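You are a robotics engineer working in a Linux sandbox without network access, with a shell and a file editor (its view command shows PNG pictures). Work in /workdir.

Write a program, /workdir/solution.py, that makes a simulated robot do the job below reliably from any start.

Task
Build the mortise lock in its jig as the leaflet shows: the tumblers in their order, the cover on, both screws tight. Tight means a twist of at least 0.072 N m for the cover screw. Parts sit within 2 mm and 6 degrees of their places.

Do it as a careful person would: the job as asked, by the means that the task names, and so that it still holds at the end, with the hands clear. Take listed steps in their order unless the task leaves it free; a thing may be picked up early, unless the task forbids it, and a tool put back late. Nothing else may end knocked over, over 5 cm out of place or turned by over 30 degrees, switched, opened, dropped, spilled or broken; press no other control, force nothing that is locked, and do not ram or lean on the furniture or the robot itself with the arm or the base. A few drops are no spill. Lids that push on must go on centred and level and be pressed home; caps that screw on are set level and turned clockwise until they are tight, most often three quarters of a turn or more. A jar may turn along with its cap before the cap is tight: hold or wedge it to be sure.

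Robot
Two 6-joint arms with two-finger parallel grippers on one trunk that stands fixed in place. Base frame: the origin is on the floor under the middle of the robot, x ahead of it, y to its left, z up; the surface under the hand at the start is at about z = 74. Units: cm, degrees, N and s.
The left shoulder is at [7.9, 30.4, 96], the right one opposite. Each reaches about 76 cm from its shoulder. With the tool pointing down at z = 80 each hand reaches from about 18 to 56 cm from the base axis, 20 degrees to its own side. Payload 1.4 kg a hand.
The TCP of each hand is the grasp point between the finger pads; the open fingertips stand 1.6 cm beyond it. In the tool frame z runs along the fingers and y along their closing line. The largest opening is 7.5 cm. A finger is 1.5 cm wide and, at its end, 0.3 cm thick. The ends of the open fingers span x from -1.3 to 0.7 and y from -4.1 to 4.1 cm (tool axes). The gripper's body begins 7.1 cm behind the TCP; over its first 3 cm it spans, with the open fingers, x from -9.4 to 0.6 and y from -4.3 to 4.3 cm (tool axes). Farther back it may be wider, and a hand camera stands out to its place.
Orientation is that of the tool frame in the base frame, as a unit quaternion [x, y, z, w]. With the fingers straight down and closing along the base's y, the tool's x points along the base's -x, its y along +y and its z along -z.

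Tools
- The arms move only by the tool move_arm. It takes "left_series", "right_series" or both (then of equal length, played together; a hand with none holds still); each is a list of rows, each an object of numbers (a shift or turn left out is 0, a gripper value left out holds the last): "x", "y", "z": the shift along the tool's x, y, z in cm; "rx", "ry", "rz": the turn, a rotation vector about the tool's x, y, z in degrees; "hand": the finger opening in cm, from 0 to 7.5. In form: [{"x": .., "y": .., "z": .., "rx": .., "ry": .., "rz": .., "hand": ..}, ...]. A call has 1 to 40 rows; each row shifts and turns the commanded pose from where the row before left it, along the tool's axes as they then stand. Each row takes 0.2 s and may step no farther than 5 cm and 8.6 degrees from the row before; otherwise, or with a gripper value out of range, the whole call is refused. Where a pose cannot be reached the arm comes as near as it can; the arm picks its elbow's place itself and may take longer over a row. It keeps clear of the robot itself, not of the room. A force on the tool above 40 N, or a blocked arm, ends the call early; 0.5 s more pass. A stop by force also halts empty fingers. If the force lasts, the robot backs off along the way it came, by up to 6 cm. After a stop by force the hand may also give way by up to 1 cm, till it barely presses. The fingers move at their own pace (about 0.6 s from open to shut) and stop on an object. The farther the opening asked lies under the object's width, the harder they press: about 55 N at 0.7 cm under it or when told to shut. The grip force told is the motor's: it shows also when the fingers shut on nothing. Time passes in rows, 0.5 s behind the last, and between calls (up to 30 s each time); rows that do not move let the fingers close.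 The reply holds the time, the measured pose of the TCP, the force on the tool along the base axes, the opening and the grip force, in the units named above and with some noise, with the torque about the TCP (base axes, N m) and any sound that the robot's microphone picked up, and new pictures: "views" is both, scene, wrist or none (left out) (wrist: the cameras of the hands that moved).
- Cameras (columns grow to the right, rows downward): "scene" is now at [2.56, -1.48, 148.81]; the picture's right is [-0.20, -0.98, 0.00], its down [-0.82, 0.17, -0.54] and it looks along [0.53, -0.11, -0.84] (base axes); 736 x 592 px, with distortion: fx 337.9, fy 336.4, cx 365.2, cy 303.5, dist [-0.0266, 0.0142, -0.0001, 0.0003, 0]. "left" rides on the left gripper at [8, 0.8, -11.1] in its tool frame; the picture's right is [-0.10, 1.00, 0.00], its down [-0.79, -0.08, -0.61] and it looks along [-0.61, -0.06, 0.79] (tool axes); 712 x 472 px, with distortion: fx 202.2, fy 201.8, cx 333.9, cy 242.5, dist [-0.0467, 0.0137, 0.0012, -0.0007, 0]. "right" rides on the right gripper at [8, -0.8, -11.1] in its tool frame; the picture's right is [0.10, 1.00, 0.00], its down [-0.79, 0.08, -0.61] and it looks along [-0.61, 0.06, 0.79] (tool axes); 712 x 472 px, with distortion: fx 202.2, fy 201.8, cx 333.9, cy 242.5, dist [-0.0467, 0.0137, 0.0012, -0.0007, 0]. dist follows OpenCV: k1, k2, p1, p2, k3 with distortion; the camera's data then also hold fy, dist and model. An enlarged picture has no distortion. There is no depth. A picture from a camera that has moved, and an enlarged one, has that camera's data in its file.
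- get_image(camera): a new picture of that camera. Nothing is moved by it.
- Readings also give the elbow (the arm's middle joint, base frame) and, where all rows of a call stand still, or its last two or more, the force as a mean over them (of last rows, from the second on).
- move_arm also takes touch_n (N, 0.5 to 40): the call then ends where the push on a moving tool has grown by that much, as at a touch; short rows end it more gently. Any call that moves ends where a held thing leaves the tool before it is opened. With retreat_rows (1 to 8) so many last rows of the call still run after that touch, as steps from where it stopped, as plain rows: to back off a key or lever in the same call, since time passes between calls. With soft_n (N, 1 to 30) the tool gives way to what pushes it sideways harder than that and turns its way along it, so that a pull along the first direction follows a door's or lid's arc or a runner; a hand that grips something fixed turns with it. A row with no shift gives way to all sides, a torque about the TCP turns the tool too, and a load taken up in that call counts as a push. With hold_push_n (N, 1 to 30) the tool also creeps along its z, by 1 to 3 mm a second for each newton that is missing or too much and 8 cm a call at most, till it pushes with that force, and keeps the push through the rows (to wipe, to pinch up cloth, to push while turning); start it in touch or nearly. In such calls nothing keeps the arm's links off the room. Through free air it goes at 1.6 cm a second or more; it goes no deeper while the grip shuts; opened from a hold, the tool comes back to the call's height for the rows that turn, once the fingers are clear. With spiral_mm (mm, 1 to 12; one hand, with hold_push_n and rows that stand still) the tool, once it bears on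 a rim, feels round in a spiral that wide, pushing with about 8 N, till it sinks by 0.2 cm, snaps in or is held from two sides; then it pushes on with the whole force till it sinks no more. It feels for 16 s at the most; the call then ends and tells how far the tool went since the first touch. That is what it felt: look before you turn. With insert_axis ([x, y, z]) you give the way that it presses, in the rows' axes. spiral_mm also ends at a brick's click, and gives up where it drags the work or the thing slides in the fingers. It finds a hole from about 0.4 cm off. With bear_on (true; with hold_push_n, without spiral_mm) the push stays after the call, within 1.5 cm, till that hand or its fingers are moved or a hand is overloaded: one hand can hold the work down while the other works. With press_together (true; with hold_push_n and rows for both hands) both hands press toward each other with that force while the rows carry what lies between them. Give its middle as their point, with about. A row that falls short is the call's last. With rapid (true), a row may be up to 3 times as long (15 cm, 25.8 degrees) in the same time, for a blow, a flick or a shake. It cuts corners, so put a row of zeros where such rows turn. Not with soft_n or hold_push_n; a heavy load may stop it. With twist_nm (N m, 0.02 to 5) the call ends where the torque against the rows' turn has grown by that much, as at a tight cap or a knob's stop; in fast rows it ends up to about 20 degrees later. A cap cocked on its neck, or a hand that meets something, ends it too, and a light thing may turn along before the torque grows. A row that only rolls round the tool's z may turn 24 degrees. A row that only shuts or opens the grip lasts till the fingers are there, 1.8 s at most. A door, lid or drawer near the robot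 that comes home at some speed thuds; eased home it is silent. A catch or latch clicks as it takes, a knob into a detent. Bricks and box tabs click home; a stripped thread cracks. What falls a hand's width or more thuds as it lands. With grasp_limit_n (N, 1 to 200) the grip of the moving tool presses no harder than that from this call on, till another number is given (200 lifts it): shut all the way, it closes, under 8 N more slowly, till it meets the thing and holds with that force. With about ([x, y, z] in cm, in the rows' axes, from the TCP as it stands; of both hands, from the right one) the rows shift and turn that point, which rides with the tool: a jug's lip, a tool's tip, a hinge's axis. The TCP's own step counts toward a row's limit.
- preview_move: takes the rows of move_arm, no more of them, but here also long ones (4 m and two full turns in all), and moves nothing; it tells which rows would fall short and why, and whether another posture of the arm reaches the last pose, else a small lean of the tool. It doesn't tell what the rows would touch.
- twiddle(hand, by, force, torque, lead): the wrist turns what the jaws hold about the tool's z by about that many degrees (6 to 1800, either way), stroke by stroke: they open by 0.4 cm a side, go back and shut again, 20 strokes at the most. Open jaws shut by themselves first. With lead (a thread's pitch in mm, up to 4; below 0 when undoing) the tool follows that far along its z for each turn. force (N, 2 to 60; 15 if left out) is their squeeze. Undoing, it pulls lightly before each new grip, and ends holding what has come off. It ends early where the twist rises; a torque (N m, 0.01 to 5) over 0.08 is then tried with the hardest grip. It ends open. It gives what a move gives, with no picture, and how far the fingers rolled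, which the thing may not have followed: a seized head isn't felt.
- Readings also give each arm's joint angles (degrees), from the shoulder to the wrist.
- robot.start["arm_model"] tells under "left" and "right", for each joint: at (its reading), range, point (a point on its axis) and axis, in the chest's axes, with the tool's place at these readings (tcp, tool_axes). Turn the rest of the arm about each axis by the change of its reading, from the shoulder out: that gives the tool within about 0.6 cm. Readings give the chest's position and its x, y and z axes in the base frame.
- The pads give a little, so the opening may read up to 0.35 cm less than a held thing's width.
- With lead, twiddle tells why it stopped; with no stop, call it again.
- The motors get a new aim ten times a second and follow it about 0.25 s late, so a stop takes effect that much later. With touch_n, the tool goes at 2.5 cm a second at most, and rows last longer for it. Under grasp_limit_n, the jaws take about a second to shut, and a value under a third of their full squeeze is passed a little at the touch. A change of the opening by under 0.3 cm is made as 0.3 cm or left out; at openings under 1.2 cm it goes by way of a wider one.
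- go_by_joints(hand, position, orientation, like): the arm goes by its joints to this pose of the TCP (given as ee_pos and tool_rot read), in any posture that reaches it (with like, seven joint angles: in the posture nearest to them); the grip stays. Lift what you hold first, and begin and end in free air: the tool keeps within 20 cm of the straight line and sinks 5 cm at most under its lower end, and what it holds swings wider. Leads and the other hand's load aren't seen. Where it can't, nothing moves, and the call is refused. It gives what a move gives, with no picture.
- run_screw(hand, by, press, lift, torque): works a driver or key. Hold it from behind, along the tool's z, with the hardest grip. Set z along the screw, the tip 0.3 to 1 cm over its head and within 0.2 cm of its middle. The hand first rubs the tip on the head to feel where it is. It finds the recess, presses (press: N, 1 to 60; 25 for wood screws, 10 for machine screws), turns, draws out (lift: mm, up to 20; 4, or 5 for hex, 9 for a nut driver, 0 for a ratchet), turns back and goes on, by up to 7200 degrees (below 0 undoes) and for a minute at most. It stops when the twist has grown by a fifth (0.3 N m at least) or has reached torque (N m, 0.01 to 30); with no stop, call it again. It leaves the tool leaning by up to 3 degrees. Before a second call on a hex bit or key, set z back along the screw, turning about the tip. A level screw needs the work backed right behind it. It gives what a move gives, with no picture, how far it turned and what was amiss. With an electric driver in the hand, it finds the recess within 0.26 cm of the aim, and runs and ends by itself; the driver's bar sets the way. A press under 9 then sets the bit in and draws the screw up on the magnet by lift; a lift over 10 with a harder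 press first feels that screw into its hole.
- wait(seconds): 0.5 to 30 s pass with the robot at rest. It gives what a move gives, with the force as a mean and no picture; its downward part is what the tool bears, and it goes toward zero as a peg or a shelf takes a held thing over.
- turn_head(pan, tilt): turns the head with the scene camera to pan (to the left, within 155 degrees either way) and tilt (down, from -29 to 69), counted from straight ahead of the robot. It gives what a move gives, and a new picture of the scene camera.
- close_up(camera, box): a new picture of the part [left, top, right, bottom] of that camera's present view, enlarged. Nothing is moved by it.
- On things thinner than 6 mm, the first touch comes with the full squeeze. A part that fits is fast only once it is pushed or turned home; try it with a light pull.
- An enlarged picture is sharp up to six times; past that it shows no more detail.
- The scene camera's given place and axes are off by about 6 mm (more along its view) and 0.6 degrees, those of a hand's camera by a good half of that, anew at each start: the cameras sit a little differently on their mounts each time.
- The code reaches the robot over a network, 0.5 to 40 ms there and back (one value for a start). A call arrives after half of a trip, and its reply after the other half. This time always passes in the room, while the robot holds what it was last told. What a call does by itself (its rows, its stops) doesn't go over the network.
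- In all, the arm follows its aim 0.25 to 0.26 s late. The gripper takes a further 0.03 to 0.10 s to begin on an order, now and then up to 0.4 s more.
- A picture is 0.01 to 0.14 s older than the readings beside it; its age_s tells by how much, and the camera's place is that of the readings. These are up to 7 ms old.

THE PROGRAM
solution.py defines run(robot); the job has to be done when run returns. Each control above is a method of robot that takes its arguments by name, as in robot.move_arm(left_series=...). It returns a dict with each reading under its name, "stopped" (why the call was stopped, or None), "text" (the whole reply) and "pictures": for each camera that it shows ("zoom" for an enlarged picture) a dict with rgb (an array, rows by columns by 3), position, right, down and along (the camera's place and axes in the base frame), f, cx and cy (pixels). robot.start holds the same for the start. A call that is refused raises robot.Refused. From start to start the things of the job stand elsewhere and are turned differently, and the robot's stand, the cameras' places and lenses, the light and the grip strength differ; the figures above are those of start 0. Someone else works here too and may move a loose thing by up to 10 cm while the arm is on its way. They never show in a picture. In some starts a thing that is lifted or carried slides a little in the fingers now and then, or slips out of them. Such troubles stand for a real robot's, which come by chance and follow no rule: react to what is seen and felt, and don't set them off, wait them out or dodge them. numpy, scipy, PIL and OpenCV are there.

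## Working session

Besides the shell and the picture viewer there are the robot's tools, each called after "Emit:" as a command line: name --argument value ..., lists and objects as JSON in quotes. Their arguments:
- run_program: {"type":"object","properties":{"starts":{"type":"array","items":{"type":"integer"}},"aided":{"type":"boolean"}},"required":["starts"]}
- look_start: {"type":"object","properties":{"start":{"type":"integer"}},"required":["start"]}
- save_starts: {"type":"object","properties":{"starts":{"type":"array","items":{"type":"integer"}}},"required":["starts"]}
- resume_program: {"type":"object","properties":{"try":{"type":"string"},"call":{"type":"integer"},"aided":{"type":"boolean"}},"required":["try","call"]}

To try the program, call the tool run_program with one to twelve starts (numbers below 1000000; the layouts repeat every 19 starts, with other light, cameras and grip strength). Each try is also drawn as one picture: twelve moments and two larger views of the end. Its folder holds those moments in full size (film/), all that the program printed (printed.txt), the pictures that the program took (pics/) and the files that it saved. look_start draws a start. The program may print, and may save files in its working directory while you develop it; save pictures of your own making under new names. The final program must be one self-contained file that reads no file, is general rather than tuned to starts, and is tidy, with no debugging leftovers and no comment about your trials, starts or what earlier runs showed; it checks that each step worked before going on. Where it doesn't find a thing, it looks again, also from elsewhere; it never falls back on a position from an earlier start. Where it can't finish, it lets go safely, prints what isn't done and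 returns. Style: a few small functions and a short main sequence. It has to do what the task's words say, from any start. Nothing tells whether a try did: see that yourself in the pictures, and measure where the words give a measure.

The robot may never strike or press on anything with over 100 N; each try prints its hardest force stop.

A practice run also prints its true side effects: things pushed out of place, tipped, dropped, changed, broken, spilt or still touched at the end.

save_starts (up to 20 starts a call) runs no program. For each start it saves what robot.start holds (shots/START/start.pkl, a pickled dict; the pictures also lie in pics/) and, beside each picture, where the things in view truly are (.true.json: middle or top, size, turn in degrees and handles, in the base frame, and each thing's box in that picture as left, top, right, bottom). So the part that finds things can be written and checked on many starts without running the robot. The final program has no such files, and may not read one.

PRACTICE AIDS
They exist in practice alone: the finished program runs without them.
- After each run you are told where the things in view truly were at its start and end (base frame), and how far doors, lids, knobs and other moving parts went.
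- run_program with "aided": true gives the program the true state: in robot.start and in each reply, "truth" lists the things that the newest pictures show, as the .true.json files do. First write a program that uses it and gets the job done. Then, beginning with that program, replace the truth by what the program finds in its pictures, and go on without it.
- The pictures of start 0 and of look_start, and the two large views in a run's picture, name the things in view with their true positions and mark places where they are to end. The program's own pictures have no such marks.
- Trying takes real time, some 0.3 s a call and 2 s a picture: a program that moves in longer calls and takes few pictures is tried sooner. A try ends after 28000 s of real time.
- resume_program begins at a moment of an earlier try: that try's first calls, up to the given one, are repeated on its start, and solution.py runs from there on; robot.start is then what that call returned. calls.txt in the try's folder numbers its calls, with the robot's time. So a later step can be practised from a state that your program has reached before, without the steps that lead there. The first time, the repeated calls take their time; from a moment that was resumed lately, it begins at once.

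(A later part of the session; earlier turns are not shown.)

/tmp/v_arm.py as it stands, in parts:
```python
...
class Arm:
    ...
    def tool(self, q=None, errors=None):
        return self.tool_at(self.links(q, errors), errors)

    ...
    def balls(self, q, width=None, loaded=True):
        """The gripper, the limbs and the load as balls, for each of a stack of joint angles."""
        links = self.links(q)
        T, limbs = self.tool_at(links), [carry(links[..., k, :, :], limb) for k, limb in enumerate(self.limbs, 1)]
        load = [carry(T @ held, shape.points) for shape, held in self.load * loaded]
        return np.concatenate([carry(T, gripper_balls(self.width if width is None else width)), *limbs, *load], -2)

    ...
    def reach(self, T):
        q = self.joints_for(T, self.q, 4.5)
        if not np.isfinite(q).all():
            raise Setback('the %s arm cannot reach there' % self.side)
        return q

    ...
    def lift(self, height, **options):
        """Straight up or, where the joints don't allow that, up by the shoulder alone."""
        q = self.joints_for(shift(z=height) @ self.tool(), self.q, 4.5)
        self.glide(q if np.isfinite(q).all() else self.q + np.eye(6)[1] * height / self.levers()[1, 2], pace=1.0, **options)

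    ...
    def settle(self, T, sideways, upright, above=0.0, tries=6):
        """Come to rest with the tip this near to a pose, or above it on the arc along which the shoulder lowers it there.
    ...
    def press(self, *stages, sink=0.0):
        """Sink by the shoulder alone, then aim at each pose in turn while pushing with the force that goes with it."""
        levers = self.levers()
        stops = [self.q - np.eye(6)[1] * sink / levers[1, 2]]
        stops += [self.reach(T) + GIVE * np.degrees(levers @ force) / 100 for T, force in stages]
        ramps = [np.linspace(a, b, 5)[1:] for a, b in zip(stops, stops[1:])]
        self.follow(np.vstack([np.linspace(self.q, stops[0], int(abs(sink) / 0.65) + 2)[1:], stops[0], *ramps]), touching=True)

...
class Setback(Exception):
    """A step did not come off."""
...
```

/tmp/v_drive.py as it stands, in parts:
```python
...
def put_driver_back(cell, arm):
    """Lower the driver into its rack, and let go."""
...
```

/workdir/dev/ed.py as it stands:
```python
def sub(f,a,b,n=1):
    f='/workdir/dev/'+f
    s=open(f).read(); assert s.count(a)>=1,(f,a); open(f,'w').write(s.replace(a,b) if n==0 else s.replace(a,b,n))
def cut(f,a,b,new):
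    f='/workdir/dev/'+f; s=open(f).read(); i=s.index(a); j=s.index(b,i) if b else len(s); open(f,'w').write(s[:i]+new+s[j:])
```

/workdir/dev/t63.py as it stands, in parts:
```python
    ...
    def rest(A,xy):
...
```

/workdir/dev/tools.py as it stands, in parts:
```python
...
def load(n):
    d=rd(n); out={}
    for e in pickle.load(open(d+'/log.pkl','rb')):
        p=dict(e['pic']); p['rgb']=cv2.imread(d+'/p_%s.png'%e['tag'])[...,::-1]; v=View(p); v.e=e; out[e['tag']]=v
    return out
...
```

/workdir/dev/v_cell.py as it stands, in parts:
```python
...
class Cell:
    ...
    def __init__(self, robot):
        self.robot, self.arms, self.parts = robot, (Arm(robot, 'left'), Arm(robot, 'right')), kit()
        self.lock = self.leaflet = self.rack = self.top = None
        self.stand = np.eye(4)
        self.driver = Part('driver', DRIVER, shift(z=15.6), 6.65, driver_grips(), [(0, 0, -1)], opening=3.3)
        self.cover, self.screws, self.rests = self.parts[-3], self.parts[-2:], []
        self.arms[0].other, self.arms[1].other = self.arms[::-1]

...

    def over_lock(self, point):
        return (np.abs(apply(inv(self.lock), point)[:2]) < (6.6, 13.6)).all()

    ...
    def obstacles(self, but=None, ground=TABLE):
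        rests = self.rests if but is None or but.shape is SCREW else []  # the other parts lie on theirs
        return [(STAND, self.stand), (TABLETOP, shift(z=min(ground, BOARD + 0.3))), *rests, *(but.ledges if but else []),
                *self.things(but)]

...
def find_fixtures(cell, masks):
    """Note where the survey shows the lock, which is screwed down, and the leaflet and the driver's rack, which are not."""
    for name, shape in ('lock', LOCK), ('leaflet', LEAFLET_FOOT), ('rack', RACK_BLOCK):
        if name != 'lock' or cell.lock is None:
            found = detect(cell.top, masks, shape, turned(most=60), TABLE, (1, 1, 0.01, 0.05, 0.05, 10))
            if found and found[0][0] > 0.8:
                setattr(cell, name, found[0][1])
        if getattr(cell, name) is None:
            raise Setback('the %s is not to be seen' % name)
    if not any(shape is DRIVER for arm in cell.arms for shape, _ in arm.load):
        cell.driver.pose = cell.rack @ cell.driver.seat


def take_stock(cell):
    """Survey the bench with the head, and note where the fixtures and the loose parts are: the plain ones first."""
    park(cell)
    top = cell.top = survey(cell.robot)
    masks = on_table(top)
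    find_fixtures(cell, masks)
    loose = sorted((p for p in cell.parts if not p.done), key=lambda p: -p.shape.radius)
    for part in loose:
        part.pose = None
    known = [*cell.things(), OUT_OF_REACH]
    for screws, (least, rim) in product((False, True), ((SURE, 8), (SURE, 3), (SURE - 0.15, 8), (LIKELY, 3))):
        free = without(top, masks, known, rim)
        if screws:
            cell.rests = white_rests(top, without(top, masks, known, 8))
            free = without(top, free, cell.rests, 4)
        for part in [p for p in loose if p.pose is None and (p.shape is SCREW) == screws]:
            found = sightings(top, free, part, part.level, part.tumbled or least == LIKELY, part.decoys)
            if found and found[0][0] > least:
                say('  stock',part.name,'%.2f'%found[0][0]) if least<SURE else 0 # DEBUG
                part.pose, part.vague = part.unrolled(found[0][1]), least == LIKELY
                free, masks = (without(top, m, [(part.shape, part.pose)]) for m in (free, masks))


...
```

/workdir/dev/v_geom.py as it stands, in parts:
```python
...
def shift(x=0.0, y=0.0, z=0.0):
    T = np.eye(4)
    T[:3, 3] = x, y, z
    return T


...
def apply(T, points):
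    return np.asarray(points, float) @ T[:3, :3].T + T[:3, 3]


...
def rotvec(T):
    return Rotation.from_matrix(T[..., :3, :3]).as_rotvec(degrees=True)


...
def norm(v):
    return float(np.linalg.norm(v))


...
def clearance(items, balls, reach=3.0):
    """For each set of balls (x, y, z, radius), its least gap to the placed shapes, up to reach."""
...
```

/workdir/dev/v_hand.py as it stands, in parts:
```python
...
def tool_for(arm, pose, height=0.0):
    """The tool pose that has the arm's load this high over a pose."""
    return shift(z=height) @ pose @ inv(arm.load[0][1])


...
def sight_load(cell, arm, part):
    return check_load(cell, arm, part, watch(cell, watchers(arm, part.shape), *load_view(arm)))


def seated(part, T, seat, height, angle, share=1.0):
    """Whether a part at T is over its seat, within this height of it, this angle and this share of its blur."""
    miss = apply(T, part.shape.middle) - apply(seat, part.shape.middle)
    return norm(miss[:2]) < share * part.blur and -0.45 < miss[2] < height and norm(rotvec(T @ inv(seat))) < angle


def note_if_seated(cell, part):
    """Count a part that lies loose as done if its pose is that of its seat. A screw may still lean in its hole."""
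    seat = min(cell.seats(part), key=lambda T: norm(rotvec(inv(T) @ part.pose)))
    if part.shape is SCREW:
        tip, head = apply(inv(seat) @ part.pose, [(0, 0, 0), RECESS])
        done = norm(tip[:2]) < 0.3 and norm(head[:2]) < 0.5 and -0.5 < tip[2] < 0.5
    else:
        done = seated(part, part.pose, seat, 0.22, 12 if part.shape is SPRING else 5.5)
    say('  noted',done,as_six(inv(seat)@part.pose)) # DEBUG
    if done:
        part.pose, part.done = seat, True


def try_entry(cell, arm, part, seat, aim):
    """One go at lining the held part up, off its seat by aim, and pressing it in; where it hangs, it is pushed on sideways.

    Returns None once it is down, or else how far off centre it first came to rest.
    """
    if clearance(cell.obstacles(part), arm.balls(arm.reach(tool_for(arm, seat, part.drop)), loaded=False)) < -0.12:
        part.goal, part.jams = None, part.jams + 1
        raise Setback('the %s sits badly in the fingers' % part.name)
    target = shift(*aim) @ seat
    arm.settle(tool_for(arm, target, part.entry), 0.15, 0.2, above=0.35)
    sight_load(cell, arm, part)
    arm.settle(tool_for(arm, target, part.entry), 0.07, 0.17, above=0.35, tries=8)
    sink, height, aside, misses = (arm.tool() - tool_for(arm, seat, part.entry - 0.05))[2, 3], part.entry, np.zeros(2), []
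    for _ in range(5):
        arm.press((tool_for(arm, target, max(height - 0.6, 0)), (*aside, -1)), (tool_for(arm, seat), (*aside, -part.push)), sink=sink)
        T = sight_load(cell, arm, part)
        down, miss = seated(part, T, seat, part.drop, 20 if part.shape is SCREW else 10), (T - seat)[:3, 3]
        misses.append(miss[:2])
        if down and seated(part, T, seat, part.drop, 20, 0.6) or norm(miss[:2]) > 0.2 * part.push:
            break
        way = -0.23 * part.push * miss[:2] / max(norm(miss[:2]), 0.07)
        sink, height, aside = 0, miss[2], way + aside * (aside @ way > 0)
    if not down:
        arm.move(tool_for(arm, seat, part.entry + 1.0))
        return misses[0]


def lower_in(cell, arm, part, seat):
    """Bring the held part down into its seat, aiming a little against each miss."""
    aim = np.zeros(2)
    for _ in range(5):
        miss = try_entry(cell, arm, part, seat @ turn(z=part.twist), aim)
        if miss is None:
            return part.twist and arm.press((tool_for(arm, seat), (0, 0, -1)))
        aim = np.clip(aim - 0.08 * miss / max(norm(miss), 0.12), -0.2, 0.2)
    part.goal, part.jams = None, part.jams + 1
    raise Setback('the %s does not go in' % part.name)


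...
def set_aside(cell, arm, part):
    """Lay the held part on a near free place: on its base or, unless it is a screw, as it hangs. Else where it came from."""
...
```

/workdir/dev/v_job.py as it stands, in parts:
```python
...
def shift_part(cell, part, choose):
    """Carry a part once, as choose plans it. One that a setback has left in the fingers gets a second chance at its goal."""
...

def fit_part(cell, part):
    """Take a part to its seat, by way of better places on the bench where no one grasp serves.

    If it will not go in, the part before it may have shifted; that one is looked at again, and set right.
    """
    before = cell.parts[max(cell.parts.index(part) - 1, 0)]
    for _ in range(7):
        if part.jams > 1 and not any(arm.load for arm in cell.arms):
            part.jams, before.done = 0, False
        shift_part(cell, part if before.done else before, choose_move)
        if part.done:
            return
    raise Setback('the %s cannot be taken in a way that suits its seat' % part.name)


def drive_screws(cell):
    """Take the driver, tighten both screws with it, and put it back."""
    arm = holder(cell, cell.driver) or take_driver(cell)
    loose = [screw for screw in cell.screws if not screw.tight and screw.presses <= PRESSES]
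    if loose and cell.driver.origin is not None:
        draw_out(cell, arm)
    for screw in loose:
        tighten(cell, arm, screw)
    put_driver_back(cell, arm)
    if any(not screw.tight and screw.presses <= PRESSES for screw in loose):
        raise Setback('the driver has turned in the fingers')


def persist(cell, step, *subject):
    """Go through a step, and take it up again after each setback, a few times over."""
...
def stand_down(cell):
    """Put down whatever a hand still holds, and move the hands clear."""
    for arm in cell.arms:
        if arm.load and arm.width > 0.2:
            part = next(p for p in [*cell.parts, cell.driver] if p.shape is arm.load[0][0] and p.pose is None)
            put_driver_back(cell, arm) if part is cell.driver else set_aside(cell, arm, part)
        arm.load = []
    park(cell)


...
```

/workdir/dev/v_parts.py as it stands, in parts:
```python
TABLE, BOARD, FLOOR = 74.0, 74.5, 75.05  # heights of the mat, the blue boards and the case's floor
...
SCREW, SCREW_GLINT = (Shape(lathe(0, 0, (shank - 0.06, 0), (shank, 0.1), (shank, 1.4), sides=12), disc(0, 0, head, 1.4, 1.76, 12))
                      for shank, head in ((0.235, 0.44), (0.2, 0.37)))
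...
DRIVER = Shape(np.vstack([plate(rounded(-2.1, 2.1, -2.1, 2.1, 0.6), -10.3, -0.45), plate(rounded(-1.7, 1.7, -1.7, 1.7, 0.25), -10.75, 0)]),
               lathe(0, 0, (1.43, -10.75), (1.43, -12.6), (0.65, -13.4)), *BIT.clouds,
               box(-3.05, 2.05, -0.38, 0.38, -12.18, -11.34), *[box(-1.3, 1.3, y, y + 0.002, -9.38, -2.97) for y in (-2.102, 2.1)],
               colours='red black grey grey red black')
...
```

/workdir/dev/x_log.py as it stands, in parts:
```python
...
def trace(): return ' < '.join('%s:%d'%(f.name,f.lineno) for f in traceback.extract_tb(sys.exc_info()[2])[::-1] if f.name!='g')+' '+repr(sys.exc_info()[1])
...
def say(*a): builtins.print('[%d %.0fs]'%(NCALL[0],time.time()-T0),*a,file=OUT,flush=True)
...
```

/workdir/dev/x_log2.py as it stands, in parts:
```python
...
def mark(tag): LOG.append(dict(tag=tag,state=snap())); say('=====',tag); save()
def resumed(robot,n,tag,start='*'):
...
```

```bash
cd /workdir/dev; mkdir -p bak75pre; cp v_*.py bak75pre/; cat > /tmp/e1.py <<'E'
from ed import *
sub('v_cell.py','''    def over_lock(self, point):''','''    def before(self, part):
        return self.parts[max(self.parts.index(part) - 1, 0)]

    def carried(self):
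        """The part that a hand holds, or None."""
        shapes = [shape for arm in self.arms for shape, _ in arm.load]
        return next((p for p in [*self.parts, self.driver] if p.shape in shapes and p.pose is None), None)

    def in_lock(self, part):
        return part.pose is not None and self.over_lock(part.middle)

    def over_lock(self, point):''')
sub('v_cell.py','''    loose = sorted((p for p in cell.parts if not p.done), key=lambda p: -p.shape.radius)''',
'''    loose = sorted((p for p in cell.parts if not cell.in_lock(p)), key=lambda p: -p.shape.radius)''')
sub('v_cell.py','''    if not any(shape is DRIVER for arm in cell.arms for shape, _ in arm.load):''','''    if cell.carried() is not cell.driver:''')
sub('v_hand.py','''    """Count a part that lies loose as done if its pose is that of its seat. A screw may still lean in its hole."""''',
'''    """Count a part that lies loose as done if its pose is that of its seat.

    A screw may still lean in its hole. A tumbler that lies too low shows that the one under it has come out.
    """''')
sub('v_hand.py','''    if done:
        part.pose, part.done = seat, True
''','''    if done and part in cell.tumblers and (part.middle - apply(seat, part.shape.middle))[2] < -0.15:
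        if cell.before(part).done:
            cell.before(part).pose, cell.before(part).done = None, False
    elif done:
        part.pose, part.done = seat, True
''')
sub('v_cell.py','''        self.cover, self.screws, self.rests = self.parts[-3], self.parts[-2:], []''','''        self.tumblers, self.cover, self.screws, self.rests = self.parts[-6:-3], self.parts[-3], self.parts[-2:], []''')
cut('v_hand.py','def try_entry','def lower_in','''def push_home(cell, arm, part, seat, target):
    """Press the held part down at the target; where it hangs, it is pushed on sideways, unless it has swung in the fingers.

    Returns None once it is down in its seat, or else how far off centre it first came to rest.
    """
    sink, height, aside, misses = (arm.tool() - tool_for(arm, seat, part.entry - 0.05))[2, 3], part.entry, np.zeros(2), []
    for _ in range(5):
        arm.press((tool_for(arm, target, max(height - 0.6, 0)), (*aside, -1)), (tool_for(arm, seat), (*aside, -part.push)), sink=sink)
        T = sight_load(cell, arm, part)
        down, miss = seated(part, T, seat, part.drop, 20 if part.shape is SCREW else 10), (T - seat)[:3, 3]
        misses.append(miss[:2])
        swung = part in cell.tumblers and norm(rotvec(T @ inv(seat))) > 8  # the fingers would take the one under it along
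        if down and seated(part, T, seat, part.drop, 20, 0.6) or swung or norm(miss[:2]) > 0.2 * part.push:
            break
        way = -0.23 * part.push * miss[:2] / max(norm(miss[:2]), 0.07)
        sink, height, aside = 0, miss[2], way + aside * (aside @ way > 0)
    return None if down else misses[0]


def try_entry(cell, arm, part, seat, aim):
    """One go at lining the held part up, off its seat by aim, and pushing it home; failing that, it is drawn straight out again."""
    if clearance(cell.obstacles(part), arm.balls(arm.reach(tool_for(arm, seat, part.drop)), loaded=False)) < -0.12:
        part.goal, part.jams = None, part.jams + 1
        raise Setback('the %s sits badly in the fingers' % part.name)
    target, miss = shift(*aim) @ seat, aim
    arm.settle(tool_for(arm, target, part.entry), 0.15, 0.2, above=0.35)
    sight_load(cell, arm, part)
    arm.settle(tool_for(arm, target, part.entry), 0.07, 0.17, above=0.35, tries=8)
    try:
        miss = push_home(cell, arm, part, seat, target)
    finally:
        if miss is not None:
            arm.lift(part.entry + 0.8)
    return miss


''')
cut('v_job.py','def fit_part','def drive_screws','''def fit_part(cell, part):
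    """Take a part to its seat, by way of better places on the bench where no one grasp serves.

    If it will not go in, the part before it is looked at again. One that has left its seat comes first; later ones make way.
    """
    for _ in range(8):
        if part.done:
            return
        if part.jams > 1 and not cell.carried():
            part.jams, cell.before(part).done = 0, False
        first, *later = [p for p in cell.parts[:cell.parts.index(part) + 1] if not p.done]
        subject = cell.carried() or [first, *filter(cell.in_lock, later)][-1]
        shift_part(cell, subject, choose_move if subject is first else choose_relay)
    if not part.done:
        raise Setback('the %s cannot be taken in a way that suits its seat' % part.name)


''')
sub('v_job.py','''            part = next(p for p in [*cell.parts, cell.driver] if p.shape is arm.load[0][0] and p.pose is None)
            put_driver_back(cell, arm) if part is cell.driver else set_aside(cell, arm, part)''','''            put_driver_back(cell, arm) if cell.carried() is cell.driver else set_aside(cell, arm, cell.carried())''')
E
PYTHONPATH=$PYTHONPATH:. python3 /tmp/e1.py; grep -n "over_lock(part.middle)" v_*.py
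cat > x42.py <<'E'


def run(robot):
    cell=resumed(robot,74,'0441r','228')
    for p in cell.parts[:11]: p.origin=np.eye(4); p.level=TABLE+0.25
    cell.parts[10].level=TABLE+0.278; cell.parts[10].dip=0.25
    try:
        for part in cell.parts[10:12]:
            mark(part.name); persist(cell, fit_part, part)
    except Exception: say(trace())
    mark('end'); persist(cell, stand_down)
E
./m x_log x_log2 x42; sed -n 438,444p /workdir/runs/074_start228/calls.txt | cut -c1-150
```

```text
v_cell.py:34:        return part.pose is not None and self.over_lock(part.middle)
v_hand.py:114:    return choose_stopover(cell, part, stopovers, worths) or cell.over_lock(part.middle) and choose_grasp(cell, part, stopovers[:60], spare=True)
v_hand.py:321:    depth = 0.05 if cell.over_lock(part.middle) else max(-part.dip - 0.12 * min(len(part.decoys), 2), -0.35)
v_hand.py:322:    if part.shape is SCREW and not cell.over_lock(part.middle):
438 804.0 s move_arm
439 805.8 s move_arm
440 815.4 s move_arm
441 815.4 s close_up
442 818.5 s move_arm
443 820.5 s move_arm
444 822.4 s move_arm
```

```bash
cd /workdir/dev; sed -i 's/cell.over_lock(part.middle)/cell.in_lock(part)/' v_hand.py; ./m x_log x_log2 x42
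```

```text
(no output)
```

Emit:
resume_program --try "074_start228" --call 441

```text
start 228: the program ran to its end; ended at 1956 s after 446 calls; force stops 0; side effects: none; picture: runs/075_start228/film.png
truly, at the start (base frame, cm): latch bolt middle [51.6, 31.4, 74.8], turned -113.0 degrees; bolt spring middle [43.0, 10.1, 75.1], turned -90.0 degrees; spindle follower middle [32.8, 8.9, 75.6], turned 60.0 degrees; return rocker middle [50.9, 7.3, 74.7], turned 31.0 degrees; throw cam middle [38.7, 6.2, 75.2], turned -104.0 degrees; clutch motor middle [33.7, -2.1, 74.7], turned 178.0 degrees; deadbolt middle [51.2, -64.0, 74.8], turned -40.0 degrees; brass tumbler middle [33.0, -39.8, 75.4], turned -92.0 degrees; black tumbler middle [32.8, -45.3, 75.4], turned -92.0 degrees; steel tumbler middle [33.2, -34.3, 75.4], turned -92.0 degrees; bolt switch middle [29.7, -57.1, 74.7], turned -27.0 degrees; mortise cover middle [29.0, -20.2, 76.1], turned 73.0 degrees; cover screw middle [26.8, -37.0, 74.6], turned -178.0 degrees; cover screw middle [45.1, -39.7, 74.8], turned -82.0 degrees; bolt parts board middle [37.2, -41.5, 74.8], turned -92.0 degrees; cover plate rest middle [31.9, -13.0, 74.7], turned -92.0 degrees
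truly, at the end (base frame, cm): latch bolt middle [43.1, -9.2, 75.8], turned -89.0 degrees; bolt spring middle [48.5, -9.3, 75.6], turned -89.0 degrees; spindle follower middle [46.5, -12.2, 75.9], turned -91.0 degrees; return rocker middle [48.9, -15.1, 75.8], turned -90.0 degrees; throw cam middle [43.1, -16.5, 75.8], turned -89.0 degrees; clutch motor middle [42.8, -12.8, 75.7], turned -90.0 degrees; deadbolt middle [44.0, -19.7, 75.8], turned -90.0 degrees; brass tumbler middle [45.8, -19.7, 75.5], turned -87.0 degrees; black tumbler middle [45.9, -21.6, 76.3], turned -87.0 degrees; steel tumbler middle [45.9, -19.6, 76.0], turned -90.0 degrees; bolt switch middle [44.3, -22.6, 75.9], turned -90.0 degrees; mortise cover middle [29.0, -20.2, 76.1], turned 73.0 degrees; cover screw middle [26.8, -37.0, 74.6], turned -178.0 degrees; cover screw middle [45.1, -39.7, 74.8], turned -81.0 degrees; bolt parts board middle [37.2, -41.5, 74.8], turned -92.0 degrees
truly, parts that move: way bar (green end pushed in: it drives in; red: o slides from -5 (shut) to 5 (open) mm: 5 at the start, 5 to 5 on the way, 5 at the end
Setback: the steel tumbler does not sit right
Setback: the steel tumbler does not sit right
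Setback: the steel tumbler does not sit right
Setback: the steel tumbler does not sit right
Setback: the steel tumbler does not sit right
Setback: the steel tumbler does not sit right
Setback: the steel tumbler does not sit right
Setback: the steel tumbler does not sit right
Setback: the steel tumbler does not sit right
Setback: the steel tumbler does not sit right
Setback: the steel tumbler does not sit right
Setback: the steel tumbler does not sit right
```

```bash
cd /workdir/dev; ./lg 075_start228 "^left_\|^right_\|^right j\|^chest\|^head\|BLOCKED\|settle\|post_obs\| lock [01]\|^ch$\|joints allow\|ribs\|guesses" | cut -c1-170 | head -120
```

```text
441 ===== steel tumbler
441 choose_move steel tumbler right w 2.2 pick h20 t2 place h-140 t0 e79
443 refine 0443r q .88 [-.04 -.02 .09 -.62 .65 .09]
443 seated False [ -6. -38.31 -1.52 -.36 -.82 -159.43]
443 noted False [ -9.3 -38.98 -1.51 -.26 -.87 -159.43]
443 spot steel tumbler True [39.77 -57.27 74.7 ] yaw -160 down [-.01 -.01 -1. ]
443 choose_move steel tumbler right w 2.2 pick h20 t6 place h-140 t6 e79
448 at grasp [.04 -. .19]
449 grip 0 2.09 27.0
451 refine 0451r q .78 [-.16 -.1 -.13 -.79 .93 -.01]
456 grip 3.09 3.08 .1
457 choose_move steel tumbler right w 2.2 pick h40 t0 place h-0 t-0 e82
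459 refine 0459r q .87 [-.08 -.08 .2 -1.48 .24 .09]
459 seated False [-6.69 -40.85 -1.44 -.94 .33 38.69]
459 noted False [-6.88 -39.76 -1.45 -.96 .34 38.69]
459 spot steel tumbler True [39.09 -59.81 74.78] yaw 38 down [.01 .01 -1. ]
459 choose_move steel tumbler right w 2.2 pick h38 t-1 place h-0 t-0 e82
467 at grasp [-.09 .04 .17]
468 grip 0 2.09 27.4
470 refine 0470r q .73 [-.05 -.07 -.29 -.89 .76 -.49]
475 refine 0474r,0475l q .82 [-.08 -.01 .05 -.09 -.92 .25]
481 refine 0480r,0481l q .82 [. . -. .02 -.08 .15]
486 refine 0485r,0486l q .80 [. .01 -.01 .1 .39 .05]
486 seated True [.04 -. .25 .04 .73 .03]
486 seated True c [.04 -. .25 .04 .73 .03]
488 grip 2.69 2.7 .1
491 refine 0490r,0491l q .86 [ .03 .06 -.06 -11.24 1.85 -1.01]
491 seated False [ .03 .06 -.06 -11.24 1.85 -1.01]
491 noted False [ .01 -.03 -.11 -11.25 1.8 -1.02]
493 refine 0492r,0493l q .87 [ .02 .05 -.07 -11.52 1.83 -1.07]
493 refine 0492r,0493l q .87 [-.01 -.01 -.01 -.42 -.02 -.08]
493 refine 0492r,0493l q .61 [.02 .02 -.08 1.18 2.55 -1.89]
493 refine 0492r,0493l q .64 [-.01 .06 -.29 5.37 -1.44 -3.2 ]
493 refine 0492r,0493l q .84 [ .02 .05 -.07 -11.25 -17.84 .95]
493 refine 0492r,0493l q .87 [ .02 .05 -.07 2.33 -12.27 .09]
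493 refine 0492r,0493l q .87 [.02 .05 -.07 8.24 1.62 -1.4 ]
493 refine 0492r,0493l q .87 [.02 .05 -.07 2.65 15.65 -2.69]
493 refine 0492r,0493l q .80 [ .02 .06 -.05 -10.55 20.83 -3.05]
493 refine 0492r,0493l q .63 [-.01 .05 -.17 -13.79 5.68 -3.66]
493 refine 0492r,0493l q .42 [-.19 .24 .33 -4.52 -1.16 5.32]
493 refine 0492r,0493l q .44 [-.11 .12 .17 -1.76 .86 -.97]
493 refine 0492r,0493l q .45 [.04 -.05 .26 -5.46 -1.66 -4.39]
493 refine 0492r,0493l q .57 [.21 -.25 -.22 2.67 1.93 -3.29]
493 refine 0492r,0493l q .44 [-.04 .18 .16 1.19 -3.07 3.19]
493 refine 0492r,0493l q .49 [.04 .09 -.06 6.1 1.97 .58]
493 refine 0492r,0493l q .52 [.1 .1 .17 -2.38 -5.07 8.82]
493 refine 0492r,0493l q .55 [.12 .11 .16 -.7 -1.7 .47]
493 refine 0492r,0493l q .83 [. -. -. .03 -.01 -. ]
493 refine 0492r,0493l q .41 [-.07 -.01 -.23 9.38 -6.41 8.82]
493 refine 0492r,0493l q .66 [-.03 -.42 -.44 1.85 -6.11 .06]
493 refine 0492r,0493l q .72 [ .01 -. .04 -25.36 -4.77 3.03]
493 refine 0492r,0493l q .44 [.02 .26 .19 -2.61 -.17 1.23]
493 refine 0492r,0493l q .40 [.02 .25 .17 -2.45 -.11 1.79]
493 refine 0492r,0493l q .87 [-. . . -9.82 .2 .34]
493 refine 0492r,0493l q .87 [-. . . -7.07 -6.77 1.68]
493 refine 0492r,0493l q .87 [-. . -. -.17 -9.8 2.05]
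493 refine 0492r,0493l q .87 [-. . . 6.88 -7.15 1.23]
493 refine 0492r,0493l q .87 [-. . . 9.93 -.34 -.28]
493 refine 0492r,0493l q .87 [-. . . 7.21 6.64 -1.6 ]
493 refine 0492r,0493l q .87 [-. . . .27 9.67 -1.96]
493 refine 0492r,0493l q .87 [-. . . -6.78 7.01 -1.16]
493 refine 0492r,0493l q .84 [. . . -9.82 .29 .33]
493 refine 0492r,0493l q .83 [. . . -6.81 7.08 -1.17]
493 refine 0492r,0493l q .84 [. . . .23 9.75 -1.98]
493 refine 0492r,0493l q .84 [-. -. . 7.14 6.7 -1.65]
493 refine 0492r,0493l q .83 [-. -. -. 9.86 -.28 -.31]
493 refine 0492r,0493l q .83 [. -. -. 6.81 -7.08 1.19]
493 refine 0492r,0493l q .84 [. -. -. -.21 -9.73 1.99]
493 refine 0492r,0493l q .83 [. . . -7.1 -6.69 1.64]
493 rummaged [.92 .92 .92 .92]
493 seated False [ .02 .05 -.07 -11.59 1.87 -1.1 ]
493 noted False [ .01 -.04 -.11 -11.59 1.82 -1.11]
493 spot steel tumbler True [45.8 -18.91 76.16] yaw -1 down [.03 .2 -.98]
493 put_in:1942 < deliver:2157 < shift_part:2174 < fit_part:2198 < persist:2220 Setback('the steel tumbler does not sit right')
493 choose_move steel tumbler right w 2.2 pick h-1 t4 place h-0 t6 e91
500 refine 0499r,0500l q .87 [ .03 .05 -.07 -10.71 2.26 -1.23]
500 refine 0499r,0500l q .87 [.01 . . .79 .36 -.15]
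500 refine 0499r,0500l q .62 [-. .02 -.16 -12.22 2.55 -2.23]
500 refine 0499r,0500l q .63 [.01 .02 -.2 -7.82 -2. -2.55]
500 refine 0499r,0500l q .61 [-. .01 -.19 3.31 -7.42 -4.38]
500 refine 0499r,0500l q .76 [ .01 .05 -.16 -4.22 -11.17 1.09]
500 refine 0499r,0500l q .75 [.01 .05 -.16 1.63 2.6 -1.29]
500 refine 0499r,0500l q .82 [.03 .06 -.06 3.54 16.03 -2.54]
500 refine 0499r,0500l q .55 [.02 .04 -.09 -2.4 7.92 -1. ]
500 refine 0499r,0500l q .58 [-.01 .01 -.16 -6.91 3.32 -1.53]
500 refine 0499r,0500l q .55 [-.02 .01 .07 .91 -2.63 4.11]
500 refine 0499r,0500l q .54 [.13 -.24 .03 -1.63 .95 -2.7 ]
500 refine 0499r,0500l q .50 [-.11 -.05 .06 .04 2.08 -3.72]
500 refine 0499r,0500l q .87 [-.04 -.13 -.05 -2.02 -.52 -1.64]
500 refine 0499r,0500l q .52 [-.15 .04 .16 -.7 -3.79 2.36]
500 refine 0499r,0500l q .53 [-.15 .09 .08 1.74 1.18 .69]
500 refine 0499r,0500l q .43 [-.32 .19 .15 1.23 -.85 3.81]
500 refine 0499r,0500l q .50 [-.3 .04 .12 2.64 -.45 1.02]
500 refine 0499r,0500l q .85 [. -. . -.16 .04 .09]
500 refine 0499r,0500l q .45 [-.08 -.25 -.33 -3.55 -5.42 -1.11]
500 refine 0499r,0500l q .52 [-.09 -.3 -.33 -2.19 -4.04 -.13]
500 refine 0499r,0500l q .87 [. -. -. -9.94 .31 .36]
500 refine 0499r,0500l q .87 [. -. -. -7.2 -6.71 1.56]
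500 refine 0499r,0500l q .87 [. -. -. -.26 -9.78 1.84]
500 refine 0499r,0500l q .75 [-.01 -. -.09 -.57 -6.33 1.94]
500 refine 0499r,0500l q .75 [-.01 -. -.09 2.35 .39 .04]
500 refine 0499r,0500l q .87 [-. -. . 7.16 6.73 -1.58]
500 refine 0499r,0500l q .87 [. . . .21 9.8 -1.84]
500 refine 0499r,0500l q .87 [. . -. -6.87 7.14 -1.06]
500 refine 0499r,0500l q .85 [. . -. -9.92 .28 .37]
500 refine 0499r,0500l q .85 [. . . -6.87 7.12 -1.06]
500 refine 0499r,0500l q .85 [. . . .22 9.78 -1.83]
500 refine 0499r,0500l q .85 [. . . 7.17 6.72 -1.56]
500 refine 0499r,0500l q .71 [-.01 -. -.1 2.49 .35 -.05]
500 refine 0499r,0500l q .71 [-.01 -. -.1 -.44 -6.35 1.82]
500 refine 0499r,0500l q .85 [. -. . -.22 -9.8 1.87]
500 refine 0499r,0500l q .85 [. . -. -7.16 -6.73 1.61]
500 rummaged [.94 .94 .94 .94]
500 seated False [ .03 .05 -.07 -10.73 2.28 -1.25]
500 noted False [ .01 -.05 -.13 -10.74 2.23 -1.26]
500 spot steel tumbler True [45.8 -18.91 76.16] yaw -2 down [.04 .19 -.98]
500 choose_move steel tumbler right w 2.2 pick h-1 t4 place h-0 t6 e91
505 at grasp [.11 .01 .16]
506 grip 0 2.13 26.7
508 refine 0508r q .80 [-.03 -.06 -.23 -.49 .85 .66]
```

```bash
cd /workdir/dev; cat > /tmp/e1.py <<'E'
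from ed import *
sub('v_hand.py','''    if not part.done:
        raise Setback('the %s does not sit right' % part.name)''','''    if not part.done:
        part.jams += 1
        raise Setback('the %s does not sit right' % part.name)''')
E
PYTHONPATH=$PYTHONPATH:. python3 /tmp/e1.py; ./m x_log x_log2 x42
```

```text
(no output)
```

Emit:
resume_program --try "074_start228" --call 441

```text
start 228: the program ran to its end; ended at 3715 s after 797 calls; force stops 0; side effects: none; picture: runs/076_start228/film.png
truly, at the start (base frame, cm): latch bolt middle [51.6, 31.4, 74.8], turned -113.0 degrees; bolt spring middle [43.0, 10.1, 75.1], turned -90.0 degrees; spindle follower middle [32.8, 8.9, 75.6], turned 60.0 degrees; return rocker middle [50.9, 7.3, 74.7], turned 31.0 degrees; throw cam middle [38.7, 6.2, 75.2], turned -104.0 degrees; clutch motor middle [33.7, -2.1, 74.7], turned 178.0 degrees; deadbolt middle [51.2, -64.0, 74.8], turned -40.0 degrees; brass tumbler middle [33.0, -39.8, 75.4], turned -92.0 degrees; black tumbler middle [32.8, -45.3, 75.4], turned -92.0 degrees; steel tumbler middle [33.2, -34.3, 75.4], turned -92.0 degrees; bolt switch middle [29.7, -57.1, 74.7], turned -27.0 degrees; mortise cover middle [29.0, -20.2, 76.1], turned 73.0 degrees; cover screw middle [26.8, -37.0, 74.6], turned -178.0 degrees; cover screw middle [45.1, -39.7, 74.8], turned -82.0 degrees; bolt parts board middle [37.2, -41.5, 74.8], turned -92.0 degrees; cover plate rest middle [31.9, -13.0, 74.7], turned -92.0 degrees
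truly, at the end (base frame, cm): latch bolt middle [43.1, -9.2, 75.8], turned -89.0 degrees; bolt spring middle [48.5, -9.2, 75.6], turned -89.0 degrees; spindle follower middle [46.5, -12.1, 75.9], turned -91.0 degrees; return rocker middle [48.8, -15.1, 75.8], turned -90.0 degrees; throw cam middle [43.0, -16.5, 75.8], turned -89.0 degrees; clutch motor middle [42.8, -12.8, 75.7], turned -90.0 degrees; deadbolt middle [44.0, -19.6, 75.8], turned -90.0 degrees; brass tumbler middle [30.9, -60.5, 74.1], turned 151.0 degrees; black tumbler middle [33.8, -66.7, 74.1], turned -50.0 degrees; steel tumbler middle [30.9, -60.5, 74.4], turned 150.0 degrees; bolt switch middle [44.3, -22.6, 75.9], turned -90.0 degrees; mortise cover middle [29.0, -20.2, 76.1], turned 73.0 degrees; cover screw middle [26.8, -37.0, 74.6], turned -178.0 degrees; cover screw middle [45.1, -39.7, 74.8], turned -81.0 degrees; bolt parts board middle [37.2, -41.5, 74.8], turned -92.0 degrees
truly, parts that move: way bar (green end pushed in: it drives in; red: o slides from -5 (shut) to 5 (open) mm: 5 at the start, 5 to 5 on the way, 5 at the end
Setback: the steel tumbler does not sit right
Setback: the steel tumbler does not sit right
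Setback: the black tumbler does not sit right
Setback: the brass tumbler is not to be seen
Setback: the brass tumbler is not to be seen
Setback: the brass tumbler is not to be seen
Setback: the brass tumbler is not to be seen
Setback: the brass tumbler is not to be seen
Setback: the brass tumbler is not to be seen
Setback: the brass tumbler is not to be seen
Setback: the brass tumbler is not to be seen
Setback: the brass tumbler is not to be seen
```

```bash
cd /workdir/dev; ./lg 076_start228 "^left_\|^right_\|^right j\|^chest\|^head\|BLOCKED\|settle\|post_obs\| lock [01]\|^ch$\|joints allow\|ribs\|guesses\|refine\|seated" | cut -c1-150 | sed -n '12,75p'
```

```text
459 choose_move steel tumbler right w 2.2 pick h40 t-1 place h-0 t-0 e82
466 at grasp [-.02 -.03 .22]
467 grip 0 2.09 26.5
493 grip 2.69 2.7 .1
496 noted False [-.03 -.02 -.11 -10.83 2.15 -.79]
498 rummaged [.93 .93 .93 .93]
498 noted False [-.03 -.03 -.11 -11.59 1.89 -.81]
498 spot steel tumbler True [45.76 -18.9 76.16] yaw -1 down [.03 .2 -.98]
498 put_in:1943 < deliver:2158 < shift_part:2175 < fit_part:2199 < persist:2221 Setback('the steel tumbler does not sit right')
498 choose_move steel tumbler right w 2.2 pick h-1 t4 place h-0 t6 e91
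505 rummaged [.94 .94 .94 .94]
505 noted False [-.03 -.03 -.11 -11.13 2.16 -.99]
505 spot steel tumbler True [45.76 -18.9 76.17] yaw -1 down [.04 .19 -.98]
505 choose_move steel tumbler right w 2.2 pick h-1 t4 place h-0 t6 e91
512 at grasp [.05 . .27]
513 grip 0 2.09 27.0
531 grip 2.69 2.7 .0
534 noted True [. .01 -.25 -.5 .33 -1.59]
536 rummaged [.99 .99 .99 .99]
536 noted True [. .02 -.25 -.48 .24 -1.41]
536 spot steel tumbler True [45.78 -18.9 75.98] yaw -2 down [. .01 -1. ]
536 put_in:1943 < deliver:2158 < shift_part:2175 < fit_part:2199 < persist:2221 Setback('the steel tumbler does not sit right')
539 rummaged [.99 .99 .99 .99]
539 noted True [. .02 -.23 .05 -.01 -1.38]
539 spot steel tumbler True [45.78 -18.89 75.99] yaw -2 down [. -. -1.]
544 at grasp [-.16 .04 .01]
545 grip 0 2.13 26.3
552 grip 3.13 3.15 .0
571 rummaged [1.01 1. 1. 1. ]
571 noted False [ .06 -2.49 -.06 -44.81 6.33 1.77]
571 spot black tumbler True [45.86 -21.23 75.98] yaw 2 down [.11 .7 -.7 ]
571 choose_move black tumbler right w 5.2 pick h89 t-3 place h-50 t42 e123
576 rummaged [.87 .87 .82 .81]
576 noted False [ .07 -2.41 -.03 -48.57 6.34 2.56]
576 spot black tumbler True [45.87 -21.15 76. ] yaw 2 down [.12 .75 -.66]
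576 choose_move black tumbler right w 5.2 pick h89 t-7 place h-50 t42 e123
580 at grasp [-.1 .03 .09]
581 grip 0 5.09 26.9
588 grip 6.09 6.08 .1
589 choose_move black tumbler right w 2.2 pick h-140 t-0 place h-0 t-0 e82
591 noted False [ -8.78 -43.16 -1.23 -1.19 -.59 -138.83]
591 spot black tumbler True [39.95 -60.9 74.65] yaw -139 down [-.02 -. -1. ]
591 choose_move black tumbler right w 2.2 pick h-139 t1 place h-0 t-0 e82
593 at grasp [.13 -.02 .13]
594 grip 0 2.09 26.6
613 grip 2.69 2.7 .0
616 noted True [-.05 -.02 -.27 -.6 .49 -.02]
618 rummaged [1.07 1.07 1.07 1.07]
618 noted True [-.05 -.03 -.27 -.75 .42 -.06]
618 spot black tumbler True [45.73 -18.98 75.67] yaw -0 down [.01 .01 -1. ]
618 put_in:1943 < deliver:2158 < shift_part:2175 < fit_part:2199 < persist:2221 Setback('the black tumbler does not sit right')
621 rummaged [1.06 1.06 1.06 1.06]
621 noted True [-.05 -.02 -.26 -.27 .31 -.04]
621 spot black tumbler True [45.73 -18.98 75.67] yaw -0 down [.01 . -1. ]
625 at grasp [-.12 -.01 .18]
626 grip 0 2.09 25.9
633 grip 3.09 3.12 .0
653 rummaged []
653 spot brass tumbler False
658 rummaged []
658 spot brass tumbler False
660 spot brass tumbler False
663 spot brass tumbler False
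665 spot brass tumbler False
```

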